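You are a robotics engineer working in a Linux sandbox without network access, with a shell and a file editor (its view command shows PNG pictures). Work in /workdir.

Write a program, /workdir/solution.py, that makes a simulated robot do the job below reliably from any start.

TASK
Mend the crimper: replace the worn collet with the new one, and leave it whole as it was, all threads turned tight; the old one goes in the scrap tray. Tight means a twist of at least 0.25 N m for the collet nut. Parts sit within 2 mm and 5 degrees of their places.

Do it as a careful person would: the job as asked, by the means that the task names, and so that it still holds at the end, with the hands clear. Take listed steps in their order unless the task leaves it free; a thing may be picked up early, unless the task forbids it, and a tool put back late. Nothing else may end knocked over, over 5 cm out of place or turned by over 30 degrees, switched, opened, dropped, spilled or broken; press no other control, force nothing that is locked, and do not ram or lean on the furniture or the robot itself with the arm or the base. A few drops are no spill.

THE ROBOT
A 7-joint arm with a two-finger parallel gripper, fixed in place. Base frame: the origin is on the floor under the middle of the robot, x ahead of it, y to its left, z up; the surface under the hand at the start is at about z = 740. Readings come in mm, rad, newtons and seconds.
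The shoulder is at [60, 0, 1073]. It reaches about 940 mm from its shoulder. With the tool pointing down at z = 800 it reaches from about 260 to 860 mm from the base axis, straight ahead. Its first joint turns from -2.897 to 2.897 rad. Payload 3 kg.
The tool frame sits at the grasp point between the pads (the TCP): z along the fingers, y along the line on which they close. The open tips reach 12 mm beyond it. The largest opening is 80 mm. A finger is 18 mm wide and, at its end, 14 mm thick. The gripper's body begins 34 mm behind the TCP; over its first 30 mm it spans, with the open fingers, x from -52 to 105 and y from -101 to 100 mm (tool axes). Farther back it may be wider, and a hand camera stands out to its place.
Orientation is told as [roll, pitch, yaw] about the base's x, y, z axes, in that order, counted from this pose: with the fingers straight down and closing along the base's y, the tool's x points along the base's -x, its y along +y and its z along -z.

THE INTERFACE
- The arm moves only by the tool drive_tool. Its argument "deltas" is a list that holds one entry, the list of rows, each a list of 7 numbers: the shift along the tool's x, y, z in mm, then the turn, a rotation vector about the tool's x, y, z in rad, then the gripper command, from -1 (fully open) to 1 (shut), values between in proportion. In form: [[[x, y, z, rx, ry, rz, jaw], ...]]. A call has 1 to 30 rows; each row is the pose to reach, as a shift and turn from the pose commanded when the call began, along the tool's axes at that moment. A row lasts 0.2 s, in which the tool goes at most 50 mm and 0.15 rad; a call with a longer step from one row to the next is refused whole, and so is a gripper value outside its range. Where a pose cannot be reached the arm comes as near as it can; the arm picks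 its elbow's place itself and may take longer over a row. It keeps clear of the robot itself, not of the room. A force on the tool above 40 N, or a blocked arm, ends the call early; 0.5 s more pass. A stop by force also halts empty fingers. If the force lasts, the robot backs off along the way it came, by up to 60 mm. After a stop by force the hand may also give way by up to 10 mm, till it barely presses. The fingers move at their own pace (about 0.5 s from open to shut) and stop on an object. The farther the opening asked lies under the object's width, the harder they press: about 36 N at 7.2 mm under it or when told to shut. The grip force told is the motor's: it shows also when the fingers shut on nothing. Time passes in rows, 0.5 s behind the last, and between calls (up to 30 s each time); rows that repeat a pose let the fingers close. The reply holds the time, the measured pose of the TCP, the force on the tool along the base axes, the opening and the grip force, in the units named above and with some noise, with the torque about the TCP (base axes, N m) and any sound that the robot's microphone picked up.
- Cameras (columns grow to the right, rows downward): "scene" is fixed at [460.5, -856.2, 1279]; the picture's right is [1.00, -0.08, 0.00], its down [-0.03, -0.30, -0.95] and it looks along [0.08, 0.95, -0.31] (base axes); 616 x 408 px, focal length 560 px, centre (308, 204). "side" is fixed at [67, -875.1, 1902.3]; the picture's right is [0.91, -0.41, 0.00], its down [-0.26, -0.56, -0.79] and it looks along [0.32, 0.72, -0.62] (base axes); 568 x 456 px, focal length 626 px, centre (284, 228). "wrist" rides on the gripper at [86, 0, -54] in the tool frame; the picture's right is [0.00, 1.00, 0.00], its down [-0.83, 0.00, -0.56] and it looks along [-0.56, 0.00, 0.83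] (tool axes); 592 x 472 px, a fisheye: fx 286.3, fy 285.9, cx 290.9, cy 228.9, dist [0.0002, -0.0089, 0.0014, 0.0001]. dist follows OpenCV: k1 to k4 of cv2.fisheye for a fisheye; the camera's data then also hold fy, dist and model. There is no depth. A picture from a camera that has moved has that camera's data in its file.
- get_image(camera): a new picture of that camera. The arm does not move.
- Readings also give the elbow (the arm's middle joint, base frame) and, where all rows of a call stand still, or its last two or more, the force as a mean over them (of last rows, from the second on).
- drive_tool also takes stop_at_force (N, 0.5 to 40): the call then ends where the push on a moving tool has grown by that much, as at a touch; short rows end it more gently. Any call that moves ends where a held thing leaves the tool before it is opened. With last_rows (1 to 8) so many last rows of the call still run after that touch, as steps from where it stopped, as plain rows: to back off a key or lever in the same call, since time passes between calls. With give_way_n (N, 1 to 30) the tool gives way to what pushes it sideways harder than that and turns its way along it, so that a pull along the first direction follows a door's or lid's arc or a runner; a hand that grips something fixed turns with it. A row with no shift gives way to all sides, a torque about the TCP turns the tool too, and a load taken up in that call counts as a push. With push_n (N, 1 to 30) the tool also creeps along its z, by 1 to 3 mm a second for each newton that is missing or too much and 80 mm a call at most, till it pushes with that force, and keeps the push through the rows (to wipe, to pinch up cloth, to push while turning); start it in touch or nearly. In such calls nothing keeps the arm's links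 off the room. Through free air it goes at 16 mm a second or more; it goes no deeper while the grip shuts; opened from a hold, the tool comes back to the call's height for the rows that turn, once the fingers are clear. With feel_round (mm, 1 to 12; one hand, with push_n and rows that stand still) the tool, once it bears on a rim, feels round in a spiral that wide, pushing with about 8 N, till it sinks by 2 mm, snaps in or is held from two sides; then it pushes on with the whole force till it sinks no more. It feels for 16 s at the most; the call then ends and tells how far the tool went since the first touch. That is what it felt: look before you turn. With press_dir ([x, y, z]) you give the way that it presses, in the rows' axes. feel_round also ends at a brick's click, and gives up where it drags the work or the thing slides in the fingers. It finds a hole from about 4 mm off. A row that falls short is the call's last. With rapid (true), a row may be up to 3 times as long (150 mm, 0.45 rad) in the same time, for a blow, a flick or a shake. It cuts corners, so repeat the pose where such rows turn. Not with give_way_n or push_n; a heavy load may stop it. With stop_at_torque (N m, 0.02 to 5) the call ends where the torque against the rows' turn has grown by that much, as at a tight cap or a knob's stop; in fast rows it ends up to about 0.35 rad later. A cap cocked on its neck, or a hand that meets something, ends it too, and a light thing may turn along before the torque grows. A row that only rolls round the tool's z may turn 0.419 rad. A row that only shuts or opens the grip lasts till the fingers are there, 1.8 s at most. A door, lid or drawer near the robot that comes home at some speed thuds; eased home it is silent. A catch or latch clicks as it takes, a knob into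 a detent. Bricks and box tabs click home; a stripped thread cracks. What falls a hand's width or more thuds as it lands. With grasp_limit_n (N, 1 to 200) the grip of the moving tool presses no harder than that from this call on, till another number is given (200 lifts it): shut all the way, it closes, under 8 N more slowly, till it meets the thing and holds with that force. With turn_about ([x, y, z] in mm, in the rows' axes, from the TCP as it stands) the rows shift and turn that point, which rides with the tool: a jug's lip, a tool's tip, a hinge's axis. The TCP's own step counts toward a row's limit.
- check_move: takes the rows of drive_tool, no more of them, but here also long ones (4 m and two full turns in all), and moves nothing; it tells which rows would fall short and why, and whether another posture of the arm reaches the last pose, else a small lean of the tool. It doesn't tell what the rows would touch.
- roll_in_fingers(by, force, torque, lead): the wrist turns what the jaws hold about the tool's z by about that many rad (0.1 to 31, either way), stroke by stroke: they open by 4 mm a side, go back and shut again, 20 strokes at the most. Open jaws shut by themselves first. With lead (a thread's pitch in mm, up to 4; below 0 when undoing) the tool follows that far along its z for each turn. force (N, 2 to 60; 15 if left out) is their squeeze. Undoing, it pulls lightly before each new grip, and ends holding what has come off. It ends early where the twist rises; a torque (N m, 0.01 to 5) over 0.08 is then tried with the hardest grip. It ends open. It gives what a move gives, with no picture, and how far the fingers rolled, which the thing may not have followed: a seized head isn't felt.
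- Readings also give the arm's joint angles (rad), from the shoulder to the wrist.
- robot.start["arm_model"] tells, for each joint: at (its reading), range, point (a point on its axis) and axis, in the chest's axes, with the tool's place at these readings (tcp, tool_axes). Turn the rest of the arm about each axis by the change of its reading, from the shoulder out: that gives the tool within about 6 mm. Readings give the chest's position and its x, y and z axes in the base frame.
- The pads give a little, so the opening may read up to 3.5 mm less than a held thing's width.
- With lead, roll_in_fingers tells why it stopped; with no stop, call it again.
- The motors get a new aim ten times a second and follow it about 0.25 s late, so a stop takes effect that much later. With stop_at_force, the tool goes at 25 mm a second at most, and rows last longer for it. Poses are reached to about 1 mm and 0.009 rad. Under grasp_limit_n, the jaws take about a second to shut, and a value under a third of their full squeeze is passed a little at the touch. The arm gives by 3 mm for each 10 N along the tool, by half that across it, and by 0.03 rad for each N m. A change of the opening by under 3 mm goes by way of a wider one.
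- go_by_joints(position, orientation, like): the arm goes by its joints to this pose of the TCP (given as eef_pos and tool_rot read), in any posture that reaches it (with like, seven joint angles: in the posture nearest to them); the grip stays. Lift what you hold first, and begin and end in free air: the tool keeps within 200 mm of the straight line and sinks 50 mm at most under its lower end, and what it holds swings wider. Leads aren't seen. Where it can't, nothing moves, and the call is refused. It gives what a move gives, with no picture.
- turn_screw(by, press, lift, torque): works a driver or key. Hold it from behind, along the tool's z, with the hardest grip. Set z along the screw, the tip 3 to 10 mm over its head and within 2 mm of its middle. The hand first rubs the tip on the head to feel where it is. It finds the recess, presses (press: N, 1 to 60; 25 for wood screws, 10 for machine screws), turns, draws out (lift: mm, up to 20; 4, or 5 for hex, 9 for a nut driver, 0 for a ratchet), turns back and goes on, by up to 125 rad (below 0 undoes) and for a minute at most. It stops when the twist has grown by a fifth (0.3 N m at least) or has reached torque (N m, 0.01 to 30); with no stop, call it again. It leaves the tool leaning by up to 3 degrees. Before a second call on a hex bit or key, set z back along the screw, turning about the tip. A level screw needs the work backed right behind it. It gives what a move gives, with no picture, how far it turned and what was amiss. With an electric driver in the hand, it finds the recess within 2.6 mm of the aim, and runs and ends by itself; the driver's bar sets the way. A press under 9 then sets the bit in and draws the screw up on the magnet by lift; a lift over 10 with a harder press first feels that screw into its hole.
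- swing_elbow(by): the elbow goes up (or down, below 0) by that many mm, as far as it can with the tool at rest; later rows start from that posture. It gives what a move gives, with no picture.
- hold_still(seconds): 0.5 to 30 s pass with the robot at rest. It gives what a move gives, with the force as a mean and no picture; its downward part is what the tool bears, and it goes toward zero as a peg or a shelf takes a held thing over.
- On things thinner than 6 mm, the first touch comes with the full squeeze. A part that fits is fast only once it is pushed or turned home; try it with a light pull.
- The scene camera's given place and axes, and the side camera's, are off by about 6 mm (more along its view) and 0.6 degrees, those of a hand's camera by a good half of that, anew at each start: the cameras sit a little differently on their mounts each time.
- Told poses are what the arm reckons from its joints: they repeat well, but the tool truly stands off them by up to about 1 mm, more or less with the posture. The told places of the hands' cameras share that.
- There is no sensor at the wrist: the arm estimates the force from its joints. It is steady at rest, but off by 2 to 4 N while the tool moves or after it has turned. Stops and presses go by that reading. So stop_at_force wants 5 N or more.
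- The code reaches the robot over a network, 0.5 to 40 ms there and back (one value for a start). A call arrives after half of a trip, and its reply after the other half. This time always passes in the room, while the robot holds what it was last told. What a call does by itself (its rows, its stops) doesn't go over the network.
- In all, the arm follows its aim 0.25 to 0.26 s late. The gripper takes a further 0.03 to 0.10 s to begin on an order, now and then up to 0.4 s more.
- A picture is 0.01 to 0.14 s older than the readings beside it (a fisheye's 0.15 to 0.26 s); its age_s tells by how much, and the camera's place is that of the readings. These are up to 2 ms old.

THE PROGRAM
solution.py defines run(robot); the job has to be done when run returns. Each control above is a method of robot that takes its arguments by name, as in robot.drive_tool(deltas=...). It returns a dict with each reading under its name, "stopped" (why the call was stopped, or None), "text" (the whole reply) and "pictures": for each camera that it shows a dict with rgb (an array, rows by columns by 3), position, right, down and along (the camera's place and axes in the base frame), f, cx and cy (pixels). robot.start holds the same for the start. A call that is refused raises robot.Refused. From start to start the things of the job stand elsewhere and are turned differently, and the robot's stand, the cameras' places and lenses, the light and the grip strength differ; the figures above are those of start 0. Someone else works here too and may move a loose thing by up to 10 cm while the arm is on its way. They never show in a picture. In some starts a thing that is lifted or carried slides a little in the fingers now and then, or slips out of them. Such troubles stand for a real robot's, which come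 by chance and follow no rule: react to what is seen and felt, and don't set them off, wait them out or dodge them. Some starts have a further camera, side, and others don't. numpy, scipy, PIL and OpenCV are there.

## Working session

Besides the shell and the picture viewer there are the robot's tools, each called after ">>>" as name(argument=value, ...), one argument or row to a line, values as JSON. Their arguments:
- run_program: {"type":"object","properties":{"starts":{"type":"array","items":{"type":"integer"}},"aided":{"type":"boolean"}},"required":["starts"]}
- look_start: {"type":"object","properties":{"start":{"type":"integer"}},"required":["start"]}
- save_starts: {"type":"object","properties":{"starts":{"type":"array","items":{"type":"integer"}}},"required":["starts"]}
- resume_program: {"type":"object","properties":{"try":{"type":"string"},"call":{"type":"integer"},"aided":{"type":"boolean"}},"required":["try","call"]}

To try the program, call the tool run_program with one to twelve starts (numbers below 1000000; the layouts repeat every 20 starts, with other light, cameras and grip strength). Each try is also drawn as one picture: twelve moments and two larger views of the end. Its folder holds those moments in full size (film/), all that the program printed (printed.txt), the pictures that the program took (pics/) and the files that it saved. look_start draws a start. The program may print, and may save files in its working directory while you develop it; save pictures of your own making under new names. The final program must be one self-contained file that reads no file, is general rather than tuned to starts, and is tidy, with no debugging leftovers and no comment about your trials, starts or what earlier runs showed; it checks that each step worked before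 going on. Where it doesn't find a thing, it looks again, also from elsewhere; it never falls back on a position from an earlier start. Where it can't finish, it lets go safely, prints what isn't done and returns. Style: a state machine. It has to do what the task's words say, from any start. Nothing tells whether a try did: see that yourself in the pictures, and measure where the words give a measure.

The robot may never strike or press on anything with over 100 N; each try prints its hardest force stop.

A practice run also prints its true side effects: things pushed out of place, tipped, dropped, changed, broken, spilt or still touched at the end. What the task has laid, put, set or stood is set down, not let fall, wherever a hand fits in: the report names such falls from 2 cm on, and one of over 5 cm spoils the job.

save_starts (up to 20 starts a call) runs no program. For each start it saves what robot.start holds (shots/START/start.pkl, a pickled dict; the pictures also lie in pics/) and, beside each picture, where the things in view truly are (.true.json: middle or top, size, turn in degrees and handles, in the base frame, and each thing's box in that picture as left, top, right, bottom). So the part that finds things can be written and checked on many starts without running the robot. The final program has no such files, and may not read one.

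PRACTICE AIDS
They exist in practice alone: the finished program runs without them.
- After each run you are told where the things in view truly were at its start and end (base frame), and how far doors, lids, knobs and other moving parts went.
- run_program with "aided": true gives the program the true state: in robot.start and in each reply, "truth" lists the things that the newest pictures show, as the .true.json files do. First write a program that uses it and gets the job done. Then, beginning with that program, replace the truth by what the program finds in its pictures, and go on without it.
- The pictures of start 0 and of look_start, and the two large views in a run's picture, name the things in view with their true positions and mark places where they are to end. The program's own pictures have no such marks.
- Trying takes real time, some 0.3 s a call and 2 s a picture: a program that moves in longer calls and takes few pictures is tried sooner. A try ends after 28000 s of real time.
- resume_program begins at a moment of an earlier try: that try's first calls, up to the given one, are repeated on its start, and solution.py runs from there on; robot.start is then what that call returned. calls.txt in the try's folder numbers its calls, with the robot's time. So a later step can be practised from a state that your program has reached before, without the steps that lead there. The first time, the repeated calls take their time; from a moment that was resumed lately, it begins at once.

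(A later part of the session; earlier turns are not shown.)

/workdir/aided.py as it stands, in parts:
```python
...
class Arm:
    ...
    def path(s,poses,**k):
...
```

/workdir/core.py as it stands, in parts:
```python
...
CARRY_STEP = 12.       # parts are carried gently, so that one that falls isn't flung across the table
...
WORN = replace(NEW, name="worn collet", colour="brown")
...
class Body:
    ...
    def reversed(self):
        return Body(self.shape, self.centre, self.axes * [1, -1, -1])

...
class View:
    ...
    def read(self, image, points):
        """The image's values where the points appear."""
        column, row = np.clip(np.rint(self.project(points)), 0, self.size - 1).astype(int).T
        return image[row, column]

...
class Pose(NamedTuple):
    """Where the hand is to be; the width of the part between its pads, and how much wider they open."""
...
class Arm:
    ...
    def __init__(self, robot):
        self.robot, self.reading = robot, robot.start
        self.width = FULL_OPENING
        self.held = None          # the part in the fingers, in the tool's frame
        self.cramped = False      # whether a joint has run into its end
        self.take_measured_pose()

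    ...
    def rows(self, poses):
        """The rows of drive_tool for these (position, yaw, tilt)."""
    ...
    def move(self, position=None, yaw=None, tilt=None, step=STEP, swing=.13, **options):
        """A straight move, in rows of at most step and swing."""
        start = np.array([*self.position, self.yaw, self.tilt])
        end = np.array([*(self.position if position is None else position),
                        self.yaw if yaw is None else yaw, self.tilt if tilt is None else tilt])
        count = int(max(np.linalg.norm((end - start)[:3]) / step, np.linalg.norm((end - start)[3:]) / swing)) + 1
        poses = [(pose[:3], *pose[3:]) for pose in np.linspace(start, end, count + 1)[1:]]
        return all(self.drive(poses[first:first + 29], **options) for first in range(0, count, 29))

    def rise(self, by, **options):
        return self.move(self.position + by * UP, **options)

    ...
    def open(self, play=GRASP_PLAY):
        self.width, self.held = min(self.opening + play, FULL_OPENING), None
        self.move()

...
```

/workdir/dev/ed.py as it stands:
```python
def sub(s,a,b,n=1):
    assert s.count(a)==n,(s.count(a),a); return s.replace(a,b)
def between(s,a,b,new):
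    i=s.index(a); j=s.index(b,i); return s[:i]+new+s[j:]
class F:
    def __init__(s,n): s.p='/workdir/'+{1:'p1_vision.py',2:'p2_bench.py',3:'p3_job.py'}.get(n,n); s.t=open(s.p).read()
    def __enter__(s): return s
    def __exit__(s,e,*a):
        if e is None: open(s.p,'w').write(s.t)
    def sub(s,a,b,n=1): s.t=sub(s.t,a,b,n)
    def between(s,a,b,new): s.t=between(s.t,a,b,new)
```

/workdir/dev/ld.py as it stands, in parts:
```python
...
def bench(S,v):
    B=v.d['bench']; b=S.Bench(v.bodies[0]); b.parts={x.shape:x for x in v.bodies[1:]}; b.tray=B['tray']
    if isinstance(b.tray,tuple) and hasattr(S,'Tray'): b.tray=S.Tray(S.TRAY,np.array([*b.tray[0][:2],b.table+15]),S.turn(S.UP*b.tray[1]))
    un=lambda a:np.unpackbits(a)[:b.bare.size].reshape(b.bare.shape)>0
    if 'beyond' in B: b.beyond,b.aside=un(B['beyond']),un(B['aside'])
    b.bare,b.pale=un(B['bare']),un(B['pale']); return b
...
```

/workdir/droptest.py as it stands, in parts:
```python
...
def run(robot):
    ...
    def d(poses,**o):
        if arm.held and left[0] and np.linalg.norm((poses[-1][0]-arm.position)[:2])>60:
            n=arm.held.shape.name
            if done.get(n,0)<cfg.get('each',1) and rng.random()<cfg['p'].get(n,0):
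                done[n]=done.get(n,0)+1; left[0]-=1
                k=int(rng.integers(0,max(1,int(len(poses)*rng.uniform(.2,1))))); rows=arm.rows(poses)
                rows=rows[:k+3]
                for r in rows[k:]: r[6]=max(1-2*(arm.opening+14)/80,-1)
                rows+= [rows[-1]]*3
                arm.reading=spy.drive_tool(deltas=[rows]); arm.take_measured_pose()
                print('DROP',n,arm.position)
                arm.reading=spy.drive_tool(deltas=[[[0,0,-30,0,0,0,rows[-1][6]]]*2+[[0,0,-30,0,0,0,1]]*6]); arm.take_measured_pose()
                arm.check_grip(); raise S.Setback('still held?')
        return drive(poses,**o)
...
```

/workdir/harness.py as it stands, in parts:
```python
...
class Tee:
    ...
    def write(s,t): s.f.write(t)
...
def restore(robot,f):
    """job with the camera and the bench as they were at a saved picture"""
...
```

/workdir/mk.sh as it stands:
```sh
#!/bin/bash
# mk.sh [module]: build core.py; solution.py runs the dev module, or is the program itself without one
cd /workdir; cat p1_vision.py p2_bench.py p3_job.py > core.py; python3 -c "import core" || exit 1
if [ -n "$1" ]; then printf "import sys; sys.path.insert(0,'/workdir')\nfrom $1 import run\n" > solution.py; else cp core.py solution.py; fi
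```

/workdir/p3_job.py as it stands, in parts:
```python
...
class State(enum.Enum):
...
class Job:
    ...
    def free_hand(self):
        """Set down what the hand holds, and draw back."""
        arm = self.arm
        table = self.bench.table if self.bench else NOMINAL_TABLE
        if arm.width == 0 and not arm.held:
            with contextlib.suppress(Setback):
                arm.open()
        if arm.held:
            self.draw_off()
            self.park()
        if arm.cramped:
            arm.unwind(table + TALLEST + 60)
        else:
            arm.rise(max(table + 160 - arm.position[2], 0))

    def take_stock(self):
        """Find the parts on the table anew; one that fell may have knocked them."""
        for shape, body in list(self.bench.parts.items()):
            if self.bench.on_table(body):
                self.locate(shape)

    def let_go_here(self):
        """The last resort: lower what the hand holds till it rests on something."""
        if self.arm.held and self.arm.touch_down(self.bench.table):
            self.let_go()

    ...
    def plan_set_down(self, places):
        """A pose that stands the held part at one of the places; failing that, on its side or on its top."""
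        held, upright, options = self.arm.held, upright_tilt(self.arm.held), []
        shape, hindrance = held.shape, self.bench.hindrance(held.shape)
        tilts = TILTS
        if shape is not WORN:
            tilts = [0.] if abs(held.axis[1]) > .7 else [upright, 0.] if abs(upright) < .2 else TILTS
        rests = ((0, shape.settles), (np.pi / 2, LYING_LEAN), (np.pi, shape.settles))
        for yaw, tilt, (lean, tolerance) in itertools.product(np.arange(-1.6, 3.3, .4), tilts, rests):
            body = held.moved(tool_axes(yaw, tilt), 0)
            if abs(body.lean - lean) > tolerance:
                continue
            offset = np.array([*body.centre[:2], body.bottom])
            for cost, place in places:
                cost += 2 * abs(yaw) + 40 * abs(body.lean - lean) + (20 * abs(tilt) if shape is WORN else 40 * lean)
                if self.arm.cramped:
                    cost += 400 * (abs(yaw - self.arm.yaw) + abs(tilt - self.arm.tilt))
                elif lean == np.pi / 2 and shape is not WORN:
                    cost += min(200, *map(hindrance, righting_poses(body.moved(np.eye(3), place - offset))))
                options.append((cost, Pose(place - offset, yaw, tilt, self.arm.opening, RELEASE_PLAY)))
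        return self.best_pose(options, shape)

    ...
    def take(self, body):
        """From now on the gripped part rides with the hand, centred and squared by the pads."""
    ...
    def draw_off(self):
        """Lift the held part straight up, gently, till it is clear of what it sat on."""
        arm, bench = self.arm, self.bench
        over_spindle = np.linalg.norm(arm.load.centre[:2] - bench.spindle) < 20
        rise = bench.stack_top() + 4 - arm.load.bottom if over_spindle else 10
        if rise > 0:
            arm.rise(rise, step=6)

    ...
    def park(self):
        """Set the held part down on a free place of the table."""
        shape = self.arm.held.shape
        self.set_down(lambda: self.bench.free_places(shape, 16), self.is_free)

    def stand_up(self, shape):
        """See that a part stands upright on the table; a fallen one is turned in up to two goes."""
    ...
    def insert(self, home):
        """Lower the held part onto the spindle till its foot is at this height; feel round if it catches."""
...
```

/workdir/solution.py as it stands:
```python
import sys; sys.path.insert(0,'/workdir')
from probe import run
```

```bash
cd /workdir; python - <<'E'
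import sys; sys.path.insert(0,'dev')
from ed import *
def anywhere(a,b):
    n,=[n for n in (1,2,3) if a in F(n).t]
    with F(n) as f: f.sub(a,b)
anywhere('''                if self.arm.cramped:
                    cost += 400 * (abs(yaw - self.arm.yaw) + abs(tilt - self.arm.tilt))
                elif lean == np.pi / 2 and shape is not WORN:
''','''                if lean == np.pi / 2 and shape is not WORN:
''')
anywhere('''        self.cramped = False      # whether a joint has run into its end
''','''        self.trail = []           # the (position, yaw, tilt) from which each move with that part began
        self.cramped = False      # whether a joint has run into its end
''')
anywhere('''        start = np.array([*self.position, self.yaw, self.tilt])
        end = np.array([*(self.position if''','''        self.trail = [*self.trail, (self.position, self.yaw, self.tilt)] if self.held else []
        start = np.array([*self.position, self.yaw, self.tilt])
        end = np.array([*(self.position if''')
anywhere('''        if arm.held:
            self.draw_off()
            self.park()
        if arm.cramped:
''','''        if arm.held and arm.cramped:
            self.put_back()
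        elif arm.held:
            self.draw_off()
            self.park()
        if arm.cramped:
''')
anywhere('''    def take_stock(self):
''','''    def put_back(self):
        """Take the held part back the way it came, and shun the grasp that led a joint to its end."""
        grasp, *way = self.arm.trail
        for pose in reversed(way):
            self.arm.move(*pose, step=CARRY_STEP)
        self.let_go_here()
        self.tried.append(Pose(*grasp, self.arm.opening))

    def take_stock(self):
''')
anywhere('''"""The last resort: lower what the hand holds till it rests on something."""''','''"""Lower what the hand holds till it rests on something, and let go."""''')
E
cat > probe.py <<'E'
import sys; sys.path.insert(0,'/workdir')
import glob, numpy as np, core as S, harness as H
def run(robot):
    job,spy=H.restore(robot,glob.glob('/workdir/runs/059_start1/x_041_*.pkl')[0]); arm=job.arm
    print(arm.position,arm.yaw,arm.tilt,arm.opening,arm.reading['joint angles']); arm.width=0.
    def first():
        job.take(job.bench.parts[S.RING]); job.draw_off(); arm.rise(884-arm.position[2]); arm.move(arm.position+[40,-5,0],0,0)
    todo=[first]
    job.steps={S.State.LIFT_RING:lambda:todo.pop()() if todo else job.stand_up(S.RING)}
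    job.run()
E
./mk.sh probe; tail -12 runs/059_start1/calls.txt | tr '\n' ';'
```

```text
258 378.5 s hold_still;259 378.5 s get_image;260 379.2 s check_move;261 380.2 s drive_tool;262 381.1 s drive_tool;263 384.0 s drive_tool;264 385.7 s drive_tool;265 386.8 s drive_tool;266 394.8 s check_move;267 395.9 s drive_tool;268 397.4 s drive_tool;269 398.1 s drive_tool;
```

>>> resume_program(
  try="059_start1",
  call=264,
  aided=true,
)

```text
start 1: the program ran to its end; ended at 452 s after 37 calls; force stops 0; side effects: none; picture: runs/067_start1/film.png
truly, at the start (base frame, mm): new collet middle [549.0, 162.0, 759.0], turned -130.0 degrees; collet nut middle [510.0, 270.0, 824.0], turned -90.0 degrees; finger guard middle [510.0, 270.0, 819.0], turned -90.0 degrees; worn collet middle [510.0, 270.0, 820.0], turned -90.0 degrees; scrap top [580.0, 425.0, 744.0], turned -90.0 degrees
truly, at the end (base frame, mm): new collet middle [549.0, 162.0, 759.0], turned -130.0 degrees; thrust ring middle [398.0, 372.0, 746.0], turned -12.0 degrees; collet nut middle [635.0, 171.0, 756.0], turned -131.0 degrees; finger guard middle [489.0, 90.0, 769.0], turned -44.0 degrees; worn collet middle [510.0, 270.0, 820.0], turned -90.0 degrees; scrap top [580.0, 425.0, 744.0], turned -90.0 degrees; scrap tray middle [580.0, 425.0, 755.0], turned -90.0 degrees; red plug middle [509.0, -18.0, 746.0], turned -90.0 degrees; leaflet middle [806.0, 194.0, 873.0], turned -90.0 degrees; red air hose middle [393.0, -60.0, 743.0]
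[473.1 270.1 805.7] -0.005946761960560025 -0.5990000000000001 28.6 [1.634, 0.757, -0.759, 2.204, 2.457, -0.063, -1.356]
    take [-0.36  0.    1.76] [ 0.81 -0.   -0.58] o 28.6 yaw -0.01 tilt -0.60
    SHORT [494.2, 264.9, 882.6] [0.009, -0.269, -0.007] [0.66, 0.478, -0.007, 1.892, 2.854, -0.571, -2.255] n: row 4 (row 4: joint 5, 6 at its end (1 is at the shoulder); short by 10.0 mm and 0.157 rad)
Setback (take off the thrust ring): a pose was out of reach
    touch True foot [480.38 270.45 804.69] lean 1.55 yaw -0.01 tilt -0.60 t 394.9
  #1 locate thrust ring [473.27 270.53 804.72] lean 1.57 0.80 err [-0.73 -0.47  0.72] true tilt 90
    take [-0.79  0.    2.04] [ 0.97  0.   -0.25] o 28.6 yaw -0.01 tilt -0.25
  #2 hold [-0.8   0.04  2.04] 1.321 0.83 err [ 0.48 -0.    0.86] true tilt 147
    touch True foot [397.17 379.54 748.01] lean 0.57 yaw 1.60 tilt 0.75 t 441.9
  #3 locate thrust ring [397.55 372.15 745.82] lean 0.00 0.89 err [-0.45  0.15 -0.18] true tilt 180
Done: take off the thrust ring
```

```bash
cd /workdir; python - <<'E'
s=open('droptest.py').read()
s=s.replace("rows=rows[:k+3]","rows=rows[:k+4]")
open('droptest.py','w').write(s)
E
echo '{"seed":72,"max":3,"each":1,"p":{"collet nut":0.5,"finger guard":0.4,"thrust ring":0.5,"new collet":0.5,"worn collet":0.4}}' > drop.json; ./mk.sh droptest; cp core.py dev/core_ctx7a.py
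```

```text
(no output)
```

>>> run_program(
  starts=[4,7,10,11,13,14,16,17,18,19,48,42],
  aided=true,
)

```text
start 4: the program ran to its end; ended at 1693 s after 960 calls; force stops 0; side effects: none; picture: runs/068_start4/film.png
truly, at the start (base frame, mm): new collet middle [496.0, 69.0, 759.0], turned -113.0 degrees; collet nut middle [510.0, 170.0, 824.0], turned -90.0 degrees; finger guard middle [510.0, 170.0, 819.0], turned -90.0 degrees; scrap top [580.0, 325.0, 744.0], turned -90.0 degrees
truly, at the end (base frame, mm): new collet middle [549.0, 62.0, 750.0], turned 136.0 degrees; thrust ring middle [422.0, 44.0, 746.0], turned -67.0 degrees; collet nut middle [490.0, -19.0, 756.0], turned -117.0 degrees; finger guard middle [582.0, 23.0, 769.0], turned -90.0 degrees; worn collet middle [579.0, 326.0, 763.0], turned -90.0 degrees; scrap top [580.0, 325.0, 744.0], turned -90.0 degrees; leaflet middle [787.0, 99.0, 873.0], turned -93.0 degrees; red plug middle [509.0, -118.0, 746.0], turned -90.0 degrees; scrap tray middle [580.0, 325.0, 755.0], turned -90.0 degrees; red air hose middle [393.0, -160.0, 743.0]
DROP new collet [503.2 125.1 866.3]
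Setback (fit the new collet): the new collet slipped out of the fingers
Setback (fit the new collet): the new collet wasn't found
Setback (fit the new collet): the new collet wasn't found
Setback (fit the new collet): the new collet wasn't found
Setback (fit the new collet): the new collet wasn't found
Setback (fit the new collet): the new collet wasn't found
Setback (fit the new collet): the new collet wasn't found
Setback (fit the new collet): the new collet wasn't found
Not done: fit the new collet; fit the thrust ring; screw the collet nut on and tighten it; fit the finger guard; check the finished job
sounds ['pop', 'thud'] cpu 271

start 7: the program ran to its end; ended at 874 s after 588 calls; force stops 0; side effects: ch ring on the floor; picture: runs/068_start7/film.png
truly, at the start (base frame, mm): new collet middle [503.0, 168.0, 759.0], turned 97.0 degrees; collet nut middle [460.0, 370.0, 824.0], turned -90.0 degrees; finger guard middle [460.0, 370.0, 819.0], turned -90.0 degrees; worn collet middle [460.0, 370.0, 820.0], turned -90.0 degrees; scrap top [530.0, 525.0, 744.0], turned -90.0 degrees; scrap tray middle [530.0, 525.0, 755.0], turned -90.0 degrees; leaflet middle [710.0, 314.0, 873.0], turned -91.0 degrees; red plug middle [459.0, 82.0, 746.0], turned -90.0 degrees
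truly, at the end (base frame, mm): new collet middle [503.0, 168.0, 759.0], turned 97.0 degrees; collet nut middle [325.0, 370.0, 756.0], turned -141.0 degrees; finger guard middle [430.0, 225.0, 769.0], turned -57.0 degrees; worn collet middle [460.0, 370.0, 820.0], turned -90.0 degrees; scrap top [530.0, 525.0, 744.0], turned -90.0 degrees; scrap tray middle [530.0, 525.0, 755.0], turned -90.0 degrees; leaflet middle [710.0, 314.0, 873.0], turned -91.0 degrees
Setback (take off the finger guard): the finger guard slipped out of the fingers
DROP finger guard [443.1 289.9 907.9]
Setback (take off the finger guard): the finger guard slipped out of the fingers
DROP thrust ring [404.4 409.9 879.2]
Setback (take off the thrust ring): the thrust ring slipped out of the fingers
Setback (take off the thrust ring): the thrust ring wasn't found
Setback (take off the thrust ring): the thrust ring wasn't found
Setback (take off the thrust ring): the thrust ring wasn't found
Setback (take off the thrust ring): the thrust ring wasn't found
Setback (take off the thrust ring): the thrust ring wasn't found
Setback (take off the thrust ring): the thrust ring wasn't found
Setback (take off the thrust ring): the thrust ring wasn't found
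Not done: take off the thrust ring; put the worn collet in the scrap tray; fit the new collet; fit the thrust ring; screw the collet nut on and tighte
sounds ['pop', 'thud'] cpu 104

start 10: the program ran to its end; ended at 648 s after 395 calls; force stops 0; side effects: none; picture: runs/068_start10/film.png
truly, at the start (base frame, mm): new collet middle [562.0, 57.0, 759.0], turned 16.0 degrees; collet nut middle [560.0, 220.0, 824.0], turned -90.0 degrees; finger guard middle [560.0, 220.0, 819.0], turned -90.0 degrees; scrap top [630.0, 375.0, 744.0], turned -90.0 degrees; red plug middle [559.0, -68.0, 746.0], turned -90.0 degrees; red air hose middle [443.0, -110.0, 743.0]; red plug middle [559.0, -152.0, 746.0], turned -90.0 degrees; green plug middle [559.0, -208.0, 746.0], turned -90.0 degrees
truly, at the end (base frame, mm): new collet middle [560.0, 220.0, 820.0], turned 15.0 degrees; collet nut middle [560.0, 220.0, 824.0], turned 19.0 degrees; finger guard middle [560.0, 220.0, 819.0], turned -90.0 degrees; worn collet middle [632.0, 376.0, 763.0], turned -90.0 degrees; scrap top [631.0, 375.0, 744.0], turned -90.0 degrees; scrap tray middle [631.0, 375.0, 755.0], turned -90.0 degrees; red plug middle [559.0, -68.0, 746.0], turned -90.0 degrees; red air hose middle [443.0, -110.0, 743.0]; leaflet middle [874.0, 214.0, 873.0], turned -81.0 degrees; red plug middle [559.0, -152.0, 746.0], turned -90.0 degrees
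DROP new collet [560.  114.3 867.3]
Setback (fit the new collet): the new collet slipped out of the fingers
Twist on the collet nut: 0.36 N m
DROP finger guard [616.4 136.1 907.6]
Setback (fit the finger guard): the finger guard slipped out of the fingers
sounds ['pop', 'thud', 'thud', 'snap'] cpu 43

start 11: the program ran to its end; ended at 783 s after 482 calls; force stops 0; side effects: none; picture: runs/068_start11/film.png
truly, at the start (base frame, mm): new collet middle [649.0, 114.0, 759.0], turned -52.0 degrees; collet nut middle [510.0, 220.0, 824.0], turned -90.0 degrees; finger guard middle [510.0, 220.0, 819.0], turned -90.0 degrees; scrap top [580.0, 375.0, 744.0], turned -90.0 degrees; scrap tray middle [580.0, 375.0, 755.0], turned -90.0 degrees
truly, at the end (base frame, mm): new collet middle [510.0, 220.0, 820.0], turned 125.0 degrees; collet nut middle [510.0, 220.0, 824.0], turned -80.0 degrees; finger guard middle [510.0, 220.0, 819.0], turned -90.0 degrees; worn collet middle [582.0, 381.0, 754.0], turned -111.0 degrees; scrap top [583.0, 383.0, 744.0], turned -93.0 degrees; scrap tray middle [583.0, 383.0, 755.0], turned -93.0 degrees; red plug middle [509.0, -68.0, 746.0], turned -90.0 degrees; leaflet middle [786.0, 144.0, 873.0], turned -92.0 degrees; red air hose middle [393.0, -110.0, 743.0]; red plug middle [509.0, -152.0, 746.0], turned -90.0 degrees
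Setback (take off the collet nut): the collet nut slipped out of the fingers
DROP collet nut [437.3 129.9 885.3]
Setback (take off the collet nut): the collet nut slipped out of the fingers
DROP worn collet [564.2 345.3 867.3]
Setback (put the worn collet in the scrap tray): the worn collet slipped out of the fingers
Setback (put the worn collet in the scrap tray): the fingers met something on their way down
Setback (put the worn collet in the scrap tray): the fingers met something on their way down
Twist on the collet nut: 0.36 N m
sounds ['pop', 'thud', 'snap'] cpu 65

start 13: the program ran to its end; ended at 705 s after 400 calls; force stops 0; side effects: none; picture: runs/068_start13/film.png
truly, at the start (base frame, mm): new collet middle [625.0, 202.0, 759.0], turned -159.0 degrees; collet nut middle [510.0, 270.0, 824.0], turned -90.0 degrees; finger guard middle [510.0, 270.0, 819.0], turned -90.0 degrees; worn collet middle [510.0, 270.0, 820.0], turned -90.0 degrees; scrap top [580.0, 425.0, 744.0], turned -90.0 degrees; scrap tray middle [580.0, 425.0, 755.0], turned -90.0 degrees
truly, at the end (base frame, mm): new collet middle [510.0, 270.0, 820.0], turned -159.0 degrees; collet nut middle [510.0, 270.0, 824.0], turned -99.0 degrees; finger guard middle [510.0, 270.0, 819.0], turned 123.0 degrees; worn collet middle [580.0, 426.0, 763.0], turned -90.0 degrees; scrap top [580.0, 425.0, 744.0], turned -90.0 degrees; scrap tray middle [580.0, 425.0, 755.0], turned -90.0 degrees; red plug middle [509.0, -18.0, 746.0], turned -90.0 degrees; red air hose middle [393.0, -60.0, 743.0]; leaflet middle [789.0, 171.0, 873.0], turned -89.0 degrees
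DROP finger guard [503.3 204.2 908.5]
Setback (take off the finger guard): the finger guard slipped out of the fingers
DROP collet nut [545.9 209.7 885.1]
Setback (take off the collet nut): the collet nut slipped out of the fingers
Twist on the collet nut: 0.35 N m
sounds ['pop', 'thud', 'snap'] cpu 71

start 14: the program ran to its end; ended at 1165 s after 677 calls; force stops 1, the hardest at 54 N; side effects: none; picture: runs/068_start14/film.png
truly, at the start (base frame, mm): new collet middle [617.0, 375.0, 759.0], turned -49.0 degrees; collet nut middle [510.0, 320.0, 824.0], turned -90.0 degrees; finger guard middle [510.0, 320.0, 819.0], turned -90.0 degrees; worn collet middle [510.0, 320.0, 820.0], turned -90.0 degrees; scrap top [580.0, 475.0, 744.0], turned -90.0 degrees; leaflet middle [792.0, 301.0, 873.0], turned -83.0 degrees; red plug middle [509.0, 32.0, 746.0], turned -90.0 degrees
truly, at the end (base frame, mm): new collet middle [510.0, 320.0, 820.0], turned 15.0 degrees; collet nut middle [510.0, 320.0, 824.0], turned 6.0 degrees; finger guard middle [510.0, 320.0, 819.0], turned 165.0 degrees; worn collet middle [579.0, 475.0, 763.0], turned -90.0 degrees; scrap top [581.0, 476.0, 744.0], turned -90.0 degrees; scrap tray middle [581.0, 476.0, 755.0], turned -90.0 degrees; red plug middle [509.0, 32.0, 746.0], turned -90.0 degrees; leaflet middle [792.0, 301.0, 873.0], turned -83.0 degrees; red air hose middle [393.0, -10.0, 743.0]; red plug middle [509.0, -52.0, 746.0], turned -90.0 degrees
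DROP finger guard [510.2 263.2 909. ]
Setback (take off the finger guard): the finger guard slipped out of the fingers
DROP new collet [568.5 349.6 869.1]
Setback (fit the new collet): the new collet slipped out of the fingers
Setback (fit the new collet): the new collet slipped out of the fingers
Setback (fit the new collet): the new collet slipped out of the fingers
DROP thrust ring [439.6 319.8 879.6]
Setback (fit the thrust ring): the thrust ring slipped out of the fingers
Setback (screw the collet nut on and tighten it): the collet nut has slid in the fingers
Setback (screw the collet nut on and tighten it): the arm was stopped in row 9: the force on the tool passed its limit at 54 N (the readings are from 
Twist on the collet nut: 0.49 N m
sounds ['pop', 'thud', 'thud', 'snap'] cpu 135

start 16: the program ran to its end; ended at 756 s after 454 calls; force stops 0; side effects: none; picture: runs/068_start16/film.png
truly, at the start (base frame, mm): new collet middle [692.0, 246.0, 759.0], turned 50.0 degrees; collet nut middle [560.0, 220.0, 824.0], turned -90.0 degrees; finger guard middle [560.0, 220.0, 819.0], turned -90.0 degrees; worn collet middle [560.0, 220.0, 820.0], turned -90.0 degrees; scrap top [630.0, 375.0, 744.0], turned -90.0 degrees; red plug middle [559.0, -68.0, 746.0], turned -90.0 degrees; red air hose middle [443.0, -110.0, 743.0]; red plug middle [559.0, -152.0, 746.0], turned -90.0 degrees
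truly, at the end (base frame, mm): new collet middle [560.0, 220.0, 820.0], turned 61.0 degrees; collet nut middle [560.0, 220.0, 824.0], turned -110.0 degrees; finger guard middle [560.0, 220.0, 819.0], turned 146.0 degrees; worn collet middle [631.0, 377.0, 763.0], turned -90.0 degrees; scrap top [631.0, 376.0, 744.0], turned -90.0 degrees; scrap tray middle [631.0, 376.0, 755.0], turned -90.0 degrees; red plug middle [559.0, -68.0, 746.0], turned -90.0 degrees; leaflet middle [828.0, 217.0, 873.0], turned -89.0 degrees; red air hose middle [443.0, -110.0, 743.0]
DROP finger guard [555.4 140.3 908.2]
Setback (take off the finger guard): the finger guard slipped out of the fingers
DROP collet nut [514.7 155.2 885.7]
Setback (take off the collet nut): the collet nut slipped out of the fingers
DROP thrust ring [442.4 220.1 878.8]
Setback (take off the thrust ring): the thrust ring slipped out of the fingers
Twist on the collet nut: 0.39 N m
sounds ['pop', 'thud', 'thud', 'snap'] cpu 89

start 17: the program ran to its end; ended at 752 s after 443 calls; force stops 0; side effects: none; picture: runs/068_start17/film.png
truly, at the start (base frame, mm): new collet middle [491.0, 391.0, 759.0], turned 156.0 degrees; collet nut middle [560.0, 270.0, 824.0], turned -90.0 degrees; finger guard middle [560.0, 270.0, 819.0], turned -90.0 degrees; worn collet middle [560.0, 270.0, 820.0], turned -90.0 degrees; scrap top [630.0, 425.0, 744.0], turned -90.0 degrees; red plug middle [559.0, -102.0, 746.0], turned -90.0 degrees; green plug middle [559.0, -158.0, 746.0], turned -90.0 degrees; red plug middle [559.0, -18.0, 746.0], turned -90.0 degrees; green plug middle [559.0, -242.0, 746.0], turned -90.0 degrees; red air hose middle [443.0, -60.0, 743.0]; green air hose middle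 [443.0, -200.0, 743.0]
truly, at the end (base frame, mm): new collet middle [560.0, 270.0, 820.0], turned -167.0 degrees; collet nut middle [560.0, 270.0, 824.0], turned 13.0 degrees; finger guard middle [560.0, 270.0, 819.0], turned -171.0 degrees; worn collet middle [629.0, 426.0, 763.0], turned -90.0 degrees; scrap top [630.0, 425.0, 744.0], turned -90.0 degrees; scrap tray middle [630.0, 425.0, 755.0], turned -90.0 degrees; red plug middle [559.0, -19.0, 747.0], turned -90.0 degrees; leaflet middle [834.0, 232.0, 873.0], turned -97.0 degrees; red air hose middle [443.0, -65.0, 743.0]
DROP finger guard [559.8 202.4 909.1]
Setback (take off the finger guard): the finger guard slipped out of the fingers
DROP new collet [530.7 319.4 868.1]
Setback (fit the new collet): the new collet slipped out of the fingers
Twist on the collet nut: 0.38 N m
sounds ['pop', 'thud', 'snap'] cpu 69

start 18: the program ran to its end; ended at 609 s after 360 calls; force stops 0; side effects: none; picture: runs/068_start18/film.png
truly, at the start (base frame, mm): new collet middle [498.0, 263.0, 759.0], turned 53.0 degrees; finger guard middle [610.0, 220.0, 819.0], turned -90.0 degrees; scrap top [680.0, 375.0, 744.0], turned -90.0 degrees
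truly, at the end (base frame, mm): new collet middle [610.0, 220.0, 820.0], turned 52.0 degrees; collet nut middle [610.0, 220.0, 824.0], turned 18.0 degrees; finger guard middle [610.0, 220.0, 819.0], turned -90.0 degrees; worn collet middle [681.0, 377.0, 763.0], turned -90.0 degrees; scrap top [680.0, 375.0, 744.0], turned -90.0 degrees; scrap tray middle [680.0, 375.0, 755.0], turned -90.0 degrees; red plug middle [609.0, -68.0, 746.0], turned -90.0 degrees; red air hose middle [493.0, -110.0, 743.0]; leaflet middle [913.0, 180.0, 873.0], turned -100.0 degrees
DROP thrust ring [534.5 201.  878.9]
Setback (take off the thrust ring): the thrust ring slipped out of the fingers
Twist on the collet nut: 0.35 N m
sounds ['pop', 'snap'] cpu 40

start 19: the program ran to its end; ended at 1065 s after 613 calls; force stops 0; side effects: ch guard on the floor; picture: runs/068_start19/film.png
truly, at the start (base frame, mm): new collet middle [458.0, 277.0, 759.0], turned -55.0 degrees; finger guard middle [510.0, 170.0, 819.0], turned -90.0 degrees; worn collet middle [510.0, 170.0, 820.0], turned -90.0 degrees; scrap top [580.0, 325.0, 744.0], turned -90.0 degrees; red plug middle [509.0, -118.0, 746.0], turned -90.0 degrees
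truly, at the end (base frame, mm): new collet middle [458.0, 277.0, 759.0], turned -55.0 degrees; thrust ring middle [510.0, 170.0, 831.0], turned -90.0 degrees; collet nut middle [510.0, 170.0, 824.0], turned -90.0 degrees; finger guard middle [280.0, 183.0, 29.0], turned -31.0 degrees; worn collet middle [510.0, 170.0, 820.0], turned -90.0 degrees; scrap top [580.0, 325.0, 744.0], turned -90.0 degrees; scrap tray middle [580.0, 325.0, 755.0], turned -90.0 degrees; leaflet middle [805.0, 106.0, 873.0], turned -99.0 degrees; red plug middle [509.0, -118.0, 746.0], turned -90.0 degrees
DROP finger guard [502.1  91.2 908.4]
Setback (take off the finger guard): the finger guard slipped out of the fingers
Setback (take off the finger guard): the finger guard slipped out of the fingers
Setback (take off the finger guard): the finger guard wasn't found
Setback (take off the finger guard): the finger guard wasn't found
Setback (take off the finger guard): the finger guard wasn't found
Setback (take off the finger guard): the finger guard wasn't found
Setback (take off the finger guard): the finger guard wasn't found
Setback (take off the finger guard): the finger guard wasn't found
Not done: take off the finger guard; take off the collet nut; take off the thrust ring; put the worn collet in the scrap tray; fit the new collet; fit
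sounds ['pop', 'thud', 'thud'] cpu 179

start 48: the program ran to its end; ended at 642 s after 470 calls; force stops 1, the hardest at 40 N; side effects: none; picture: runs/068_start48/film.png
truly, at the start (base frame, mm): new collet middle [509.0, -7.0, 759.0], turned -118.0 degrees; collet nut middle [510.0, 170.0, 824.0], turned -90.0 degrees; finger guard middle [510.0, 170.0, 819.0], turned -90.0 degrees; worn collet middle [510.0, 170.0, 820.0], turned -90.0 degrees; scrap top [580.0, 325.0, 744.0], turned -90.0 degrees; red air hose middle [393.0, -160.0, 743.0]; red plug middle [509.0, -202.0, 746.0], turned -90.0 degrees; green air hose middle [393.0, -300.0, 743.0]; green plug middle [509.0, -258.0, 746.0], turned -90.0 degrees; red plug middle [509.0, -118.0, 746.0], turned -90.0 degrees; green plug middle [509.0, -342.0, 746.0], turned -90.0 degrees
truly, at the end (base frame, mm): new collet middle [501.0, 70.0, 750.0], turned -153.0 degrees; thrust ring middle [381.0, 220.0, 746.0], turned -90.0 degrees; collet nut middle [588.0, 34.0, 756.0], turned -116.0 degrees; finger guard middle [423.0, 29.0, 769.0], turned -125.0 degrees; worn collet middle [578.0, 325.0, 763.0], turned -91.0 degrees; scrap top [580.0, 325.0, 744.0], turned -90.0 degrees; red plug middle [509.0, -118.0, 746.0], turned -90.0 degrees; leaflet middle [768.0, 84.0, 873.0], turned -85.0 degrees; red air hose middle [393.0, -160.0, 743.0]; scrap tray middle [580.0, 325.0, 755.0], turned -90.0 degrees; red plug middle [509.0, -202.0, 746.0], turned -90.0 degrees; green plug middle [509.0, -258.0, 746.0], turned -90.0 degrees; green air hose middle [393.0, -300.0, 743.0]; green plug middle [509.0, -342.0, 746.0], turned -90.0 degrees
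DROP finger guard [465.9  99.7 907.9]
Setback (take off the finger guard): the finger guard slipped out of the fingers
DROP collet nut [534.6 128.2 884.9]
Setback (take off the collet nut): the collet nut slipped out of the fingers
DROP new collet [509.2  98.  870.3]
Setback (fit the new collet): the new collet slipped out of the fingers
Setback (fit the new collet): the fingers met something on their way down
Setback (fit the new collet): the fingers met something on their way down
Setback (fit the new collet): the fingers met something on their way down
Setback (fit the new collet): the fingers met something on their way down
Setback (fit the new collet): the fingers met something on their way down
Setback (fit the new collet): the fingers met something on their way down
Setback (fit the new collet): the fingers met something on their way down
Not done: fit the new collet; fit the thrust ring; screw the collet nut on and tighten it; fit the finger guard; check the finished job
sounds ['pop', 'thud'] cpu 87

start 42: the program ran to its end; ended at 1004 s after 597 calls; force stops 0; side effects: ch guard on the floor; picture: runs/068_start42/film.png
truly, at the start (base frame, mm): new collet middle [702.0, 270.0, 759.0], turned 87.0 degrees; collet nut middle [560.0, 370.0, 824.0], turned -90.0 degrees; finger guard middle [560.0, 370.0, 819.0], turned -90.0 degrees; scrap top [584.0, 217.0, 744.0], turned 10.0 degrees; scrap tray middle [584.0, 217.0, 755.0], turned 10.0 degrees
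truly, at the end (base frame, mm): new collet middle [702.0, 270.0, 759.0], turned 87.0 degrees; collet nut middle [560.0, 370.0, 824.0], turned -90.0 degrees; finger guard middle [-81.0, 640.0, 29.0], turned 73.0 degrees; scrap top [584.0, 217.0, 744.0], turned 10.0 degrees; leaflet middle [853.0, 317.0, 873.0], turned -96.0 degrees; scrap tray middle [584.0, 217.0, 755.0], turned 10.0 degrees; red plug middle [559.0, 82.0, 746.0], turned -90.0 degrees; red plug middle [559.0, -2.0, 746.0], turned -90.0 degrees; green plug middle [559.0, -58.0, 746.0], turned -90.0 degrees; hose chart middle [889.0, -170.0, 873.0], turned -90.0 degrees; red air hose middle [443.0, 40.0, 743.0]
Setback (take off the finger guard): the finger guard slipped out of the fingers
Setback (take off the finger guard): the finger guard wasn't found
Setback (take off the finger guard): the finger guard wasn't found
Setback (take off the finger guard): the finger guard wasn't found
Setback (take off the finger guard): the finger guard wasn't found
Setback (take off the finger guard): the finger guard wasn't found
Setback (take off the finger guard): the finger guard wasn't found
Setback (take off the finger guard): the finger guard wasn't found
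Not done: take off the finger guard; take off the collet nut; take off the thrust ring; put the worn collet in the scrap tray; fit the new collet; fit
sounds ['pop', 'thud'] cpu 171
```

```bash
cd /workdir && cp dev/final_a.py solution.py && wc -l solution.py p1_vision.py p2_bench.py p3_job.py && cat mk.sh sm.sh && ls runs | tail -30
```

```text
  1635 solution.py
   462 p1_vision.py
   490 p2_bench.py
   700 p3_job.py
  3287 total
#!/bin/bash
# mk.sh [module]: build core.py; solution.py runs the dev module, or is the program itself without one
cd /workdir; cat p1_vision.py p2_bench.py p3_job.py > core.py; python3 -c "import core" || exit 1
if [ -n "$1" ]; then printf "import sys; sys.path.insert(0,'/workdir')\nfrom $1 import run\n" > solution.py; else cp core.py solution.py; fi
#!/bin/bash
# sm.sh RUN [n]: last n lines of a run's log
grep -v "^Done" /workdir/runs/$1/log.txt | tail -${2:-30} | cut -c1-${3:-170}
059_start1
059_start21
059_start23
059_start25
059_start29
059_start3
059_start41
059_start45
059_start5
059_start9
060_start1
061_start1
062_start1
063_start1
064_start1
065_start1
066_start1
067_start1
068_start10
068_start11
068_start13
068_start14
068_start16
068_start17
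068_start18
068_start19
068_start4
068_start42
068_start48
068_start7
```

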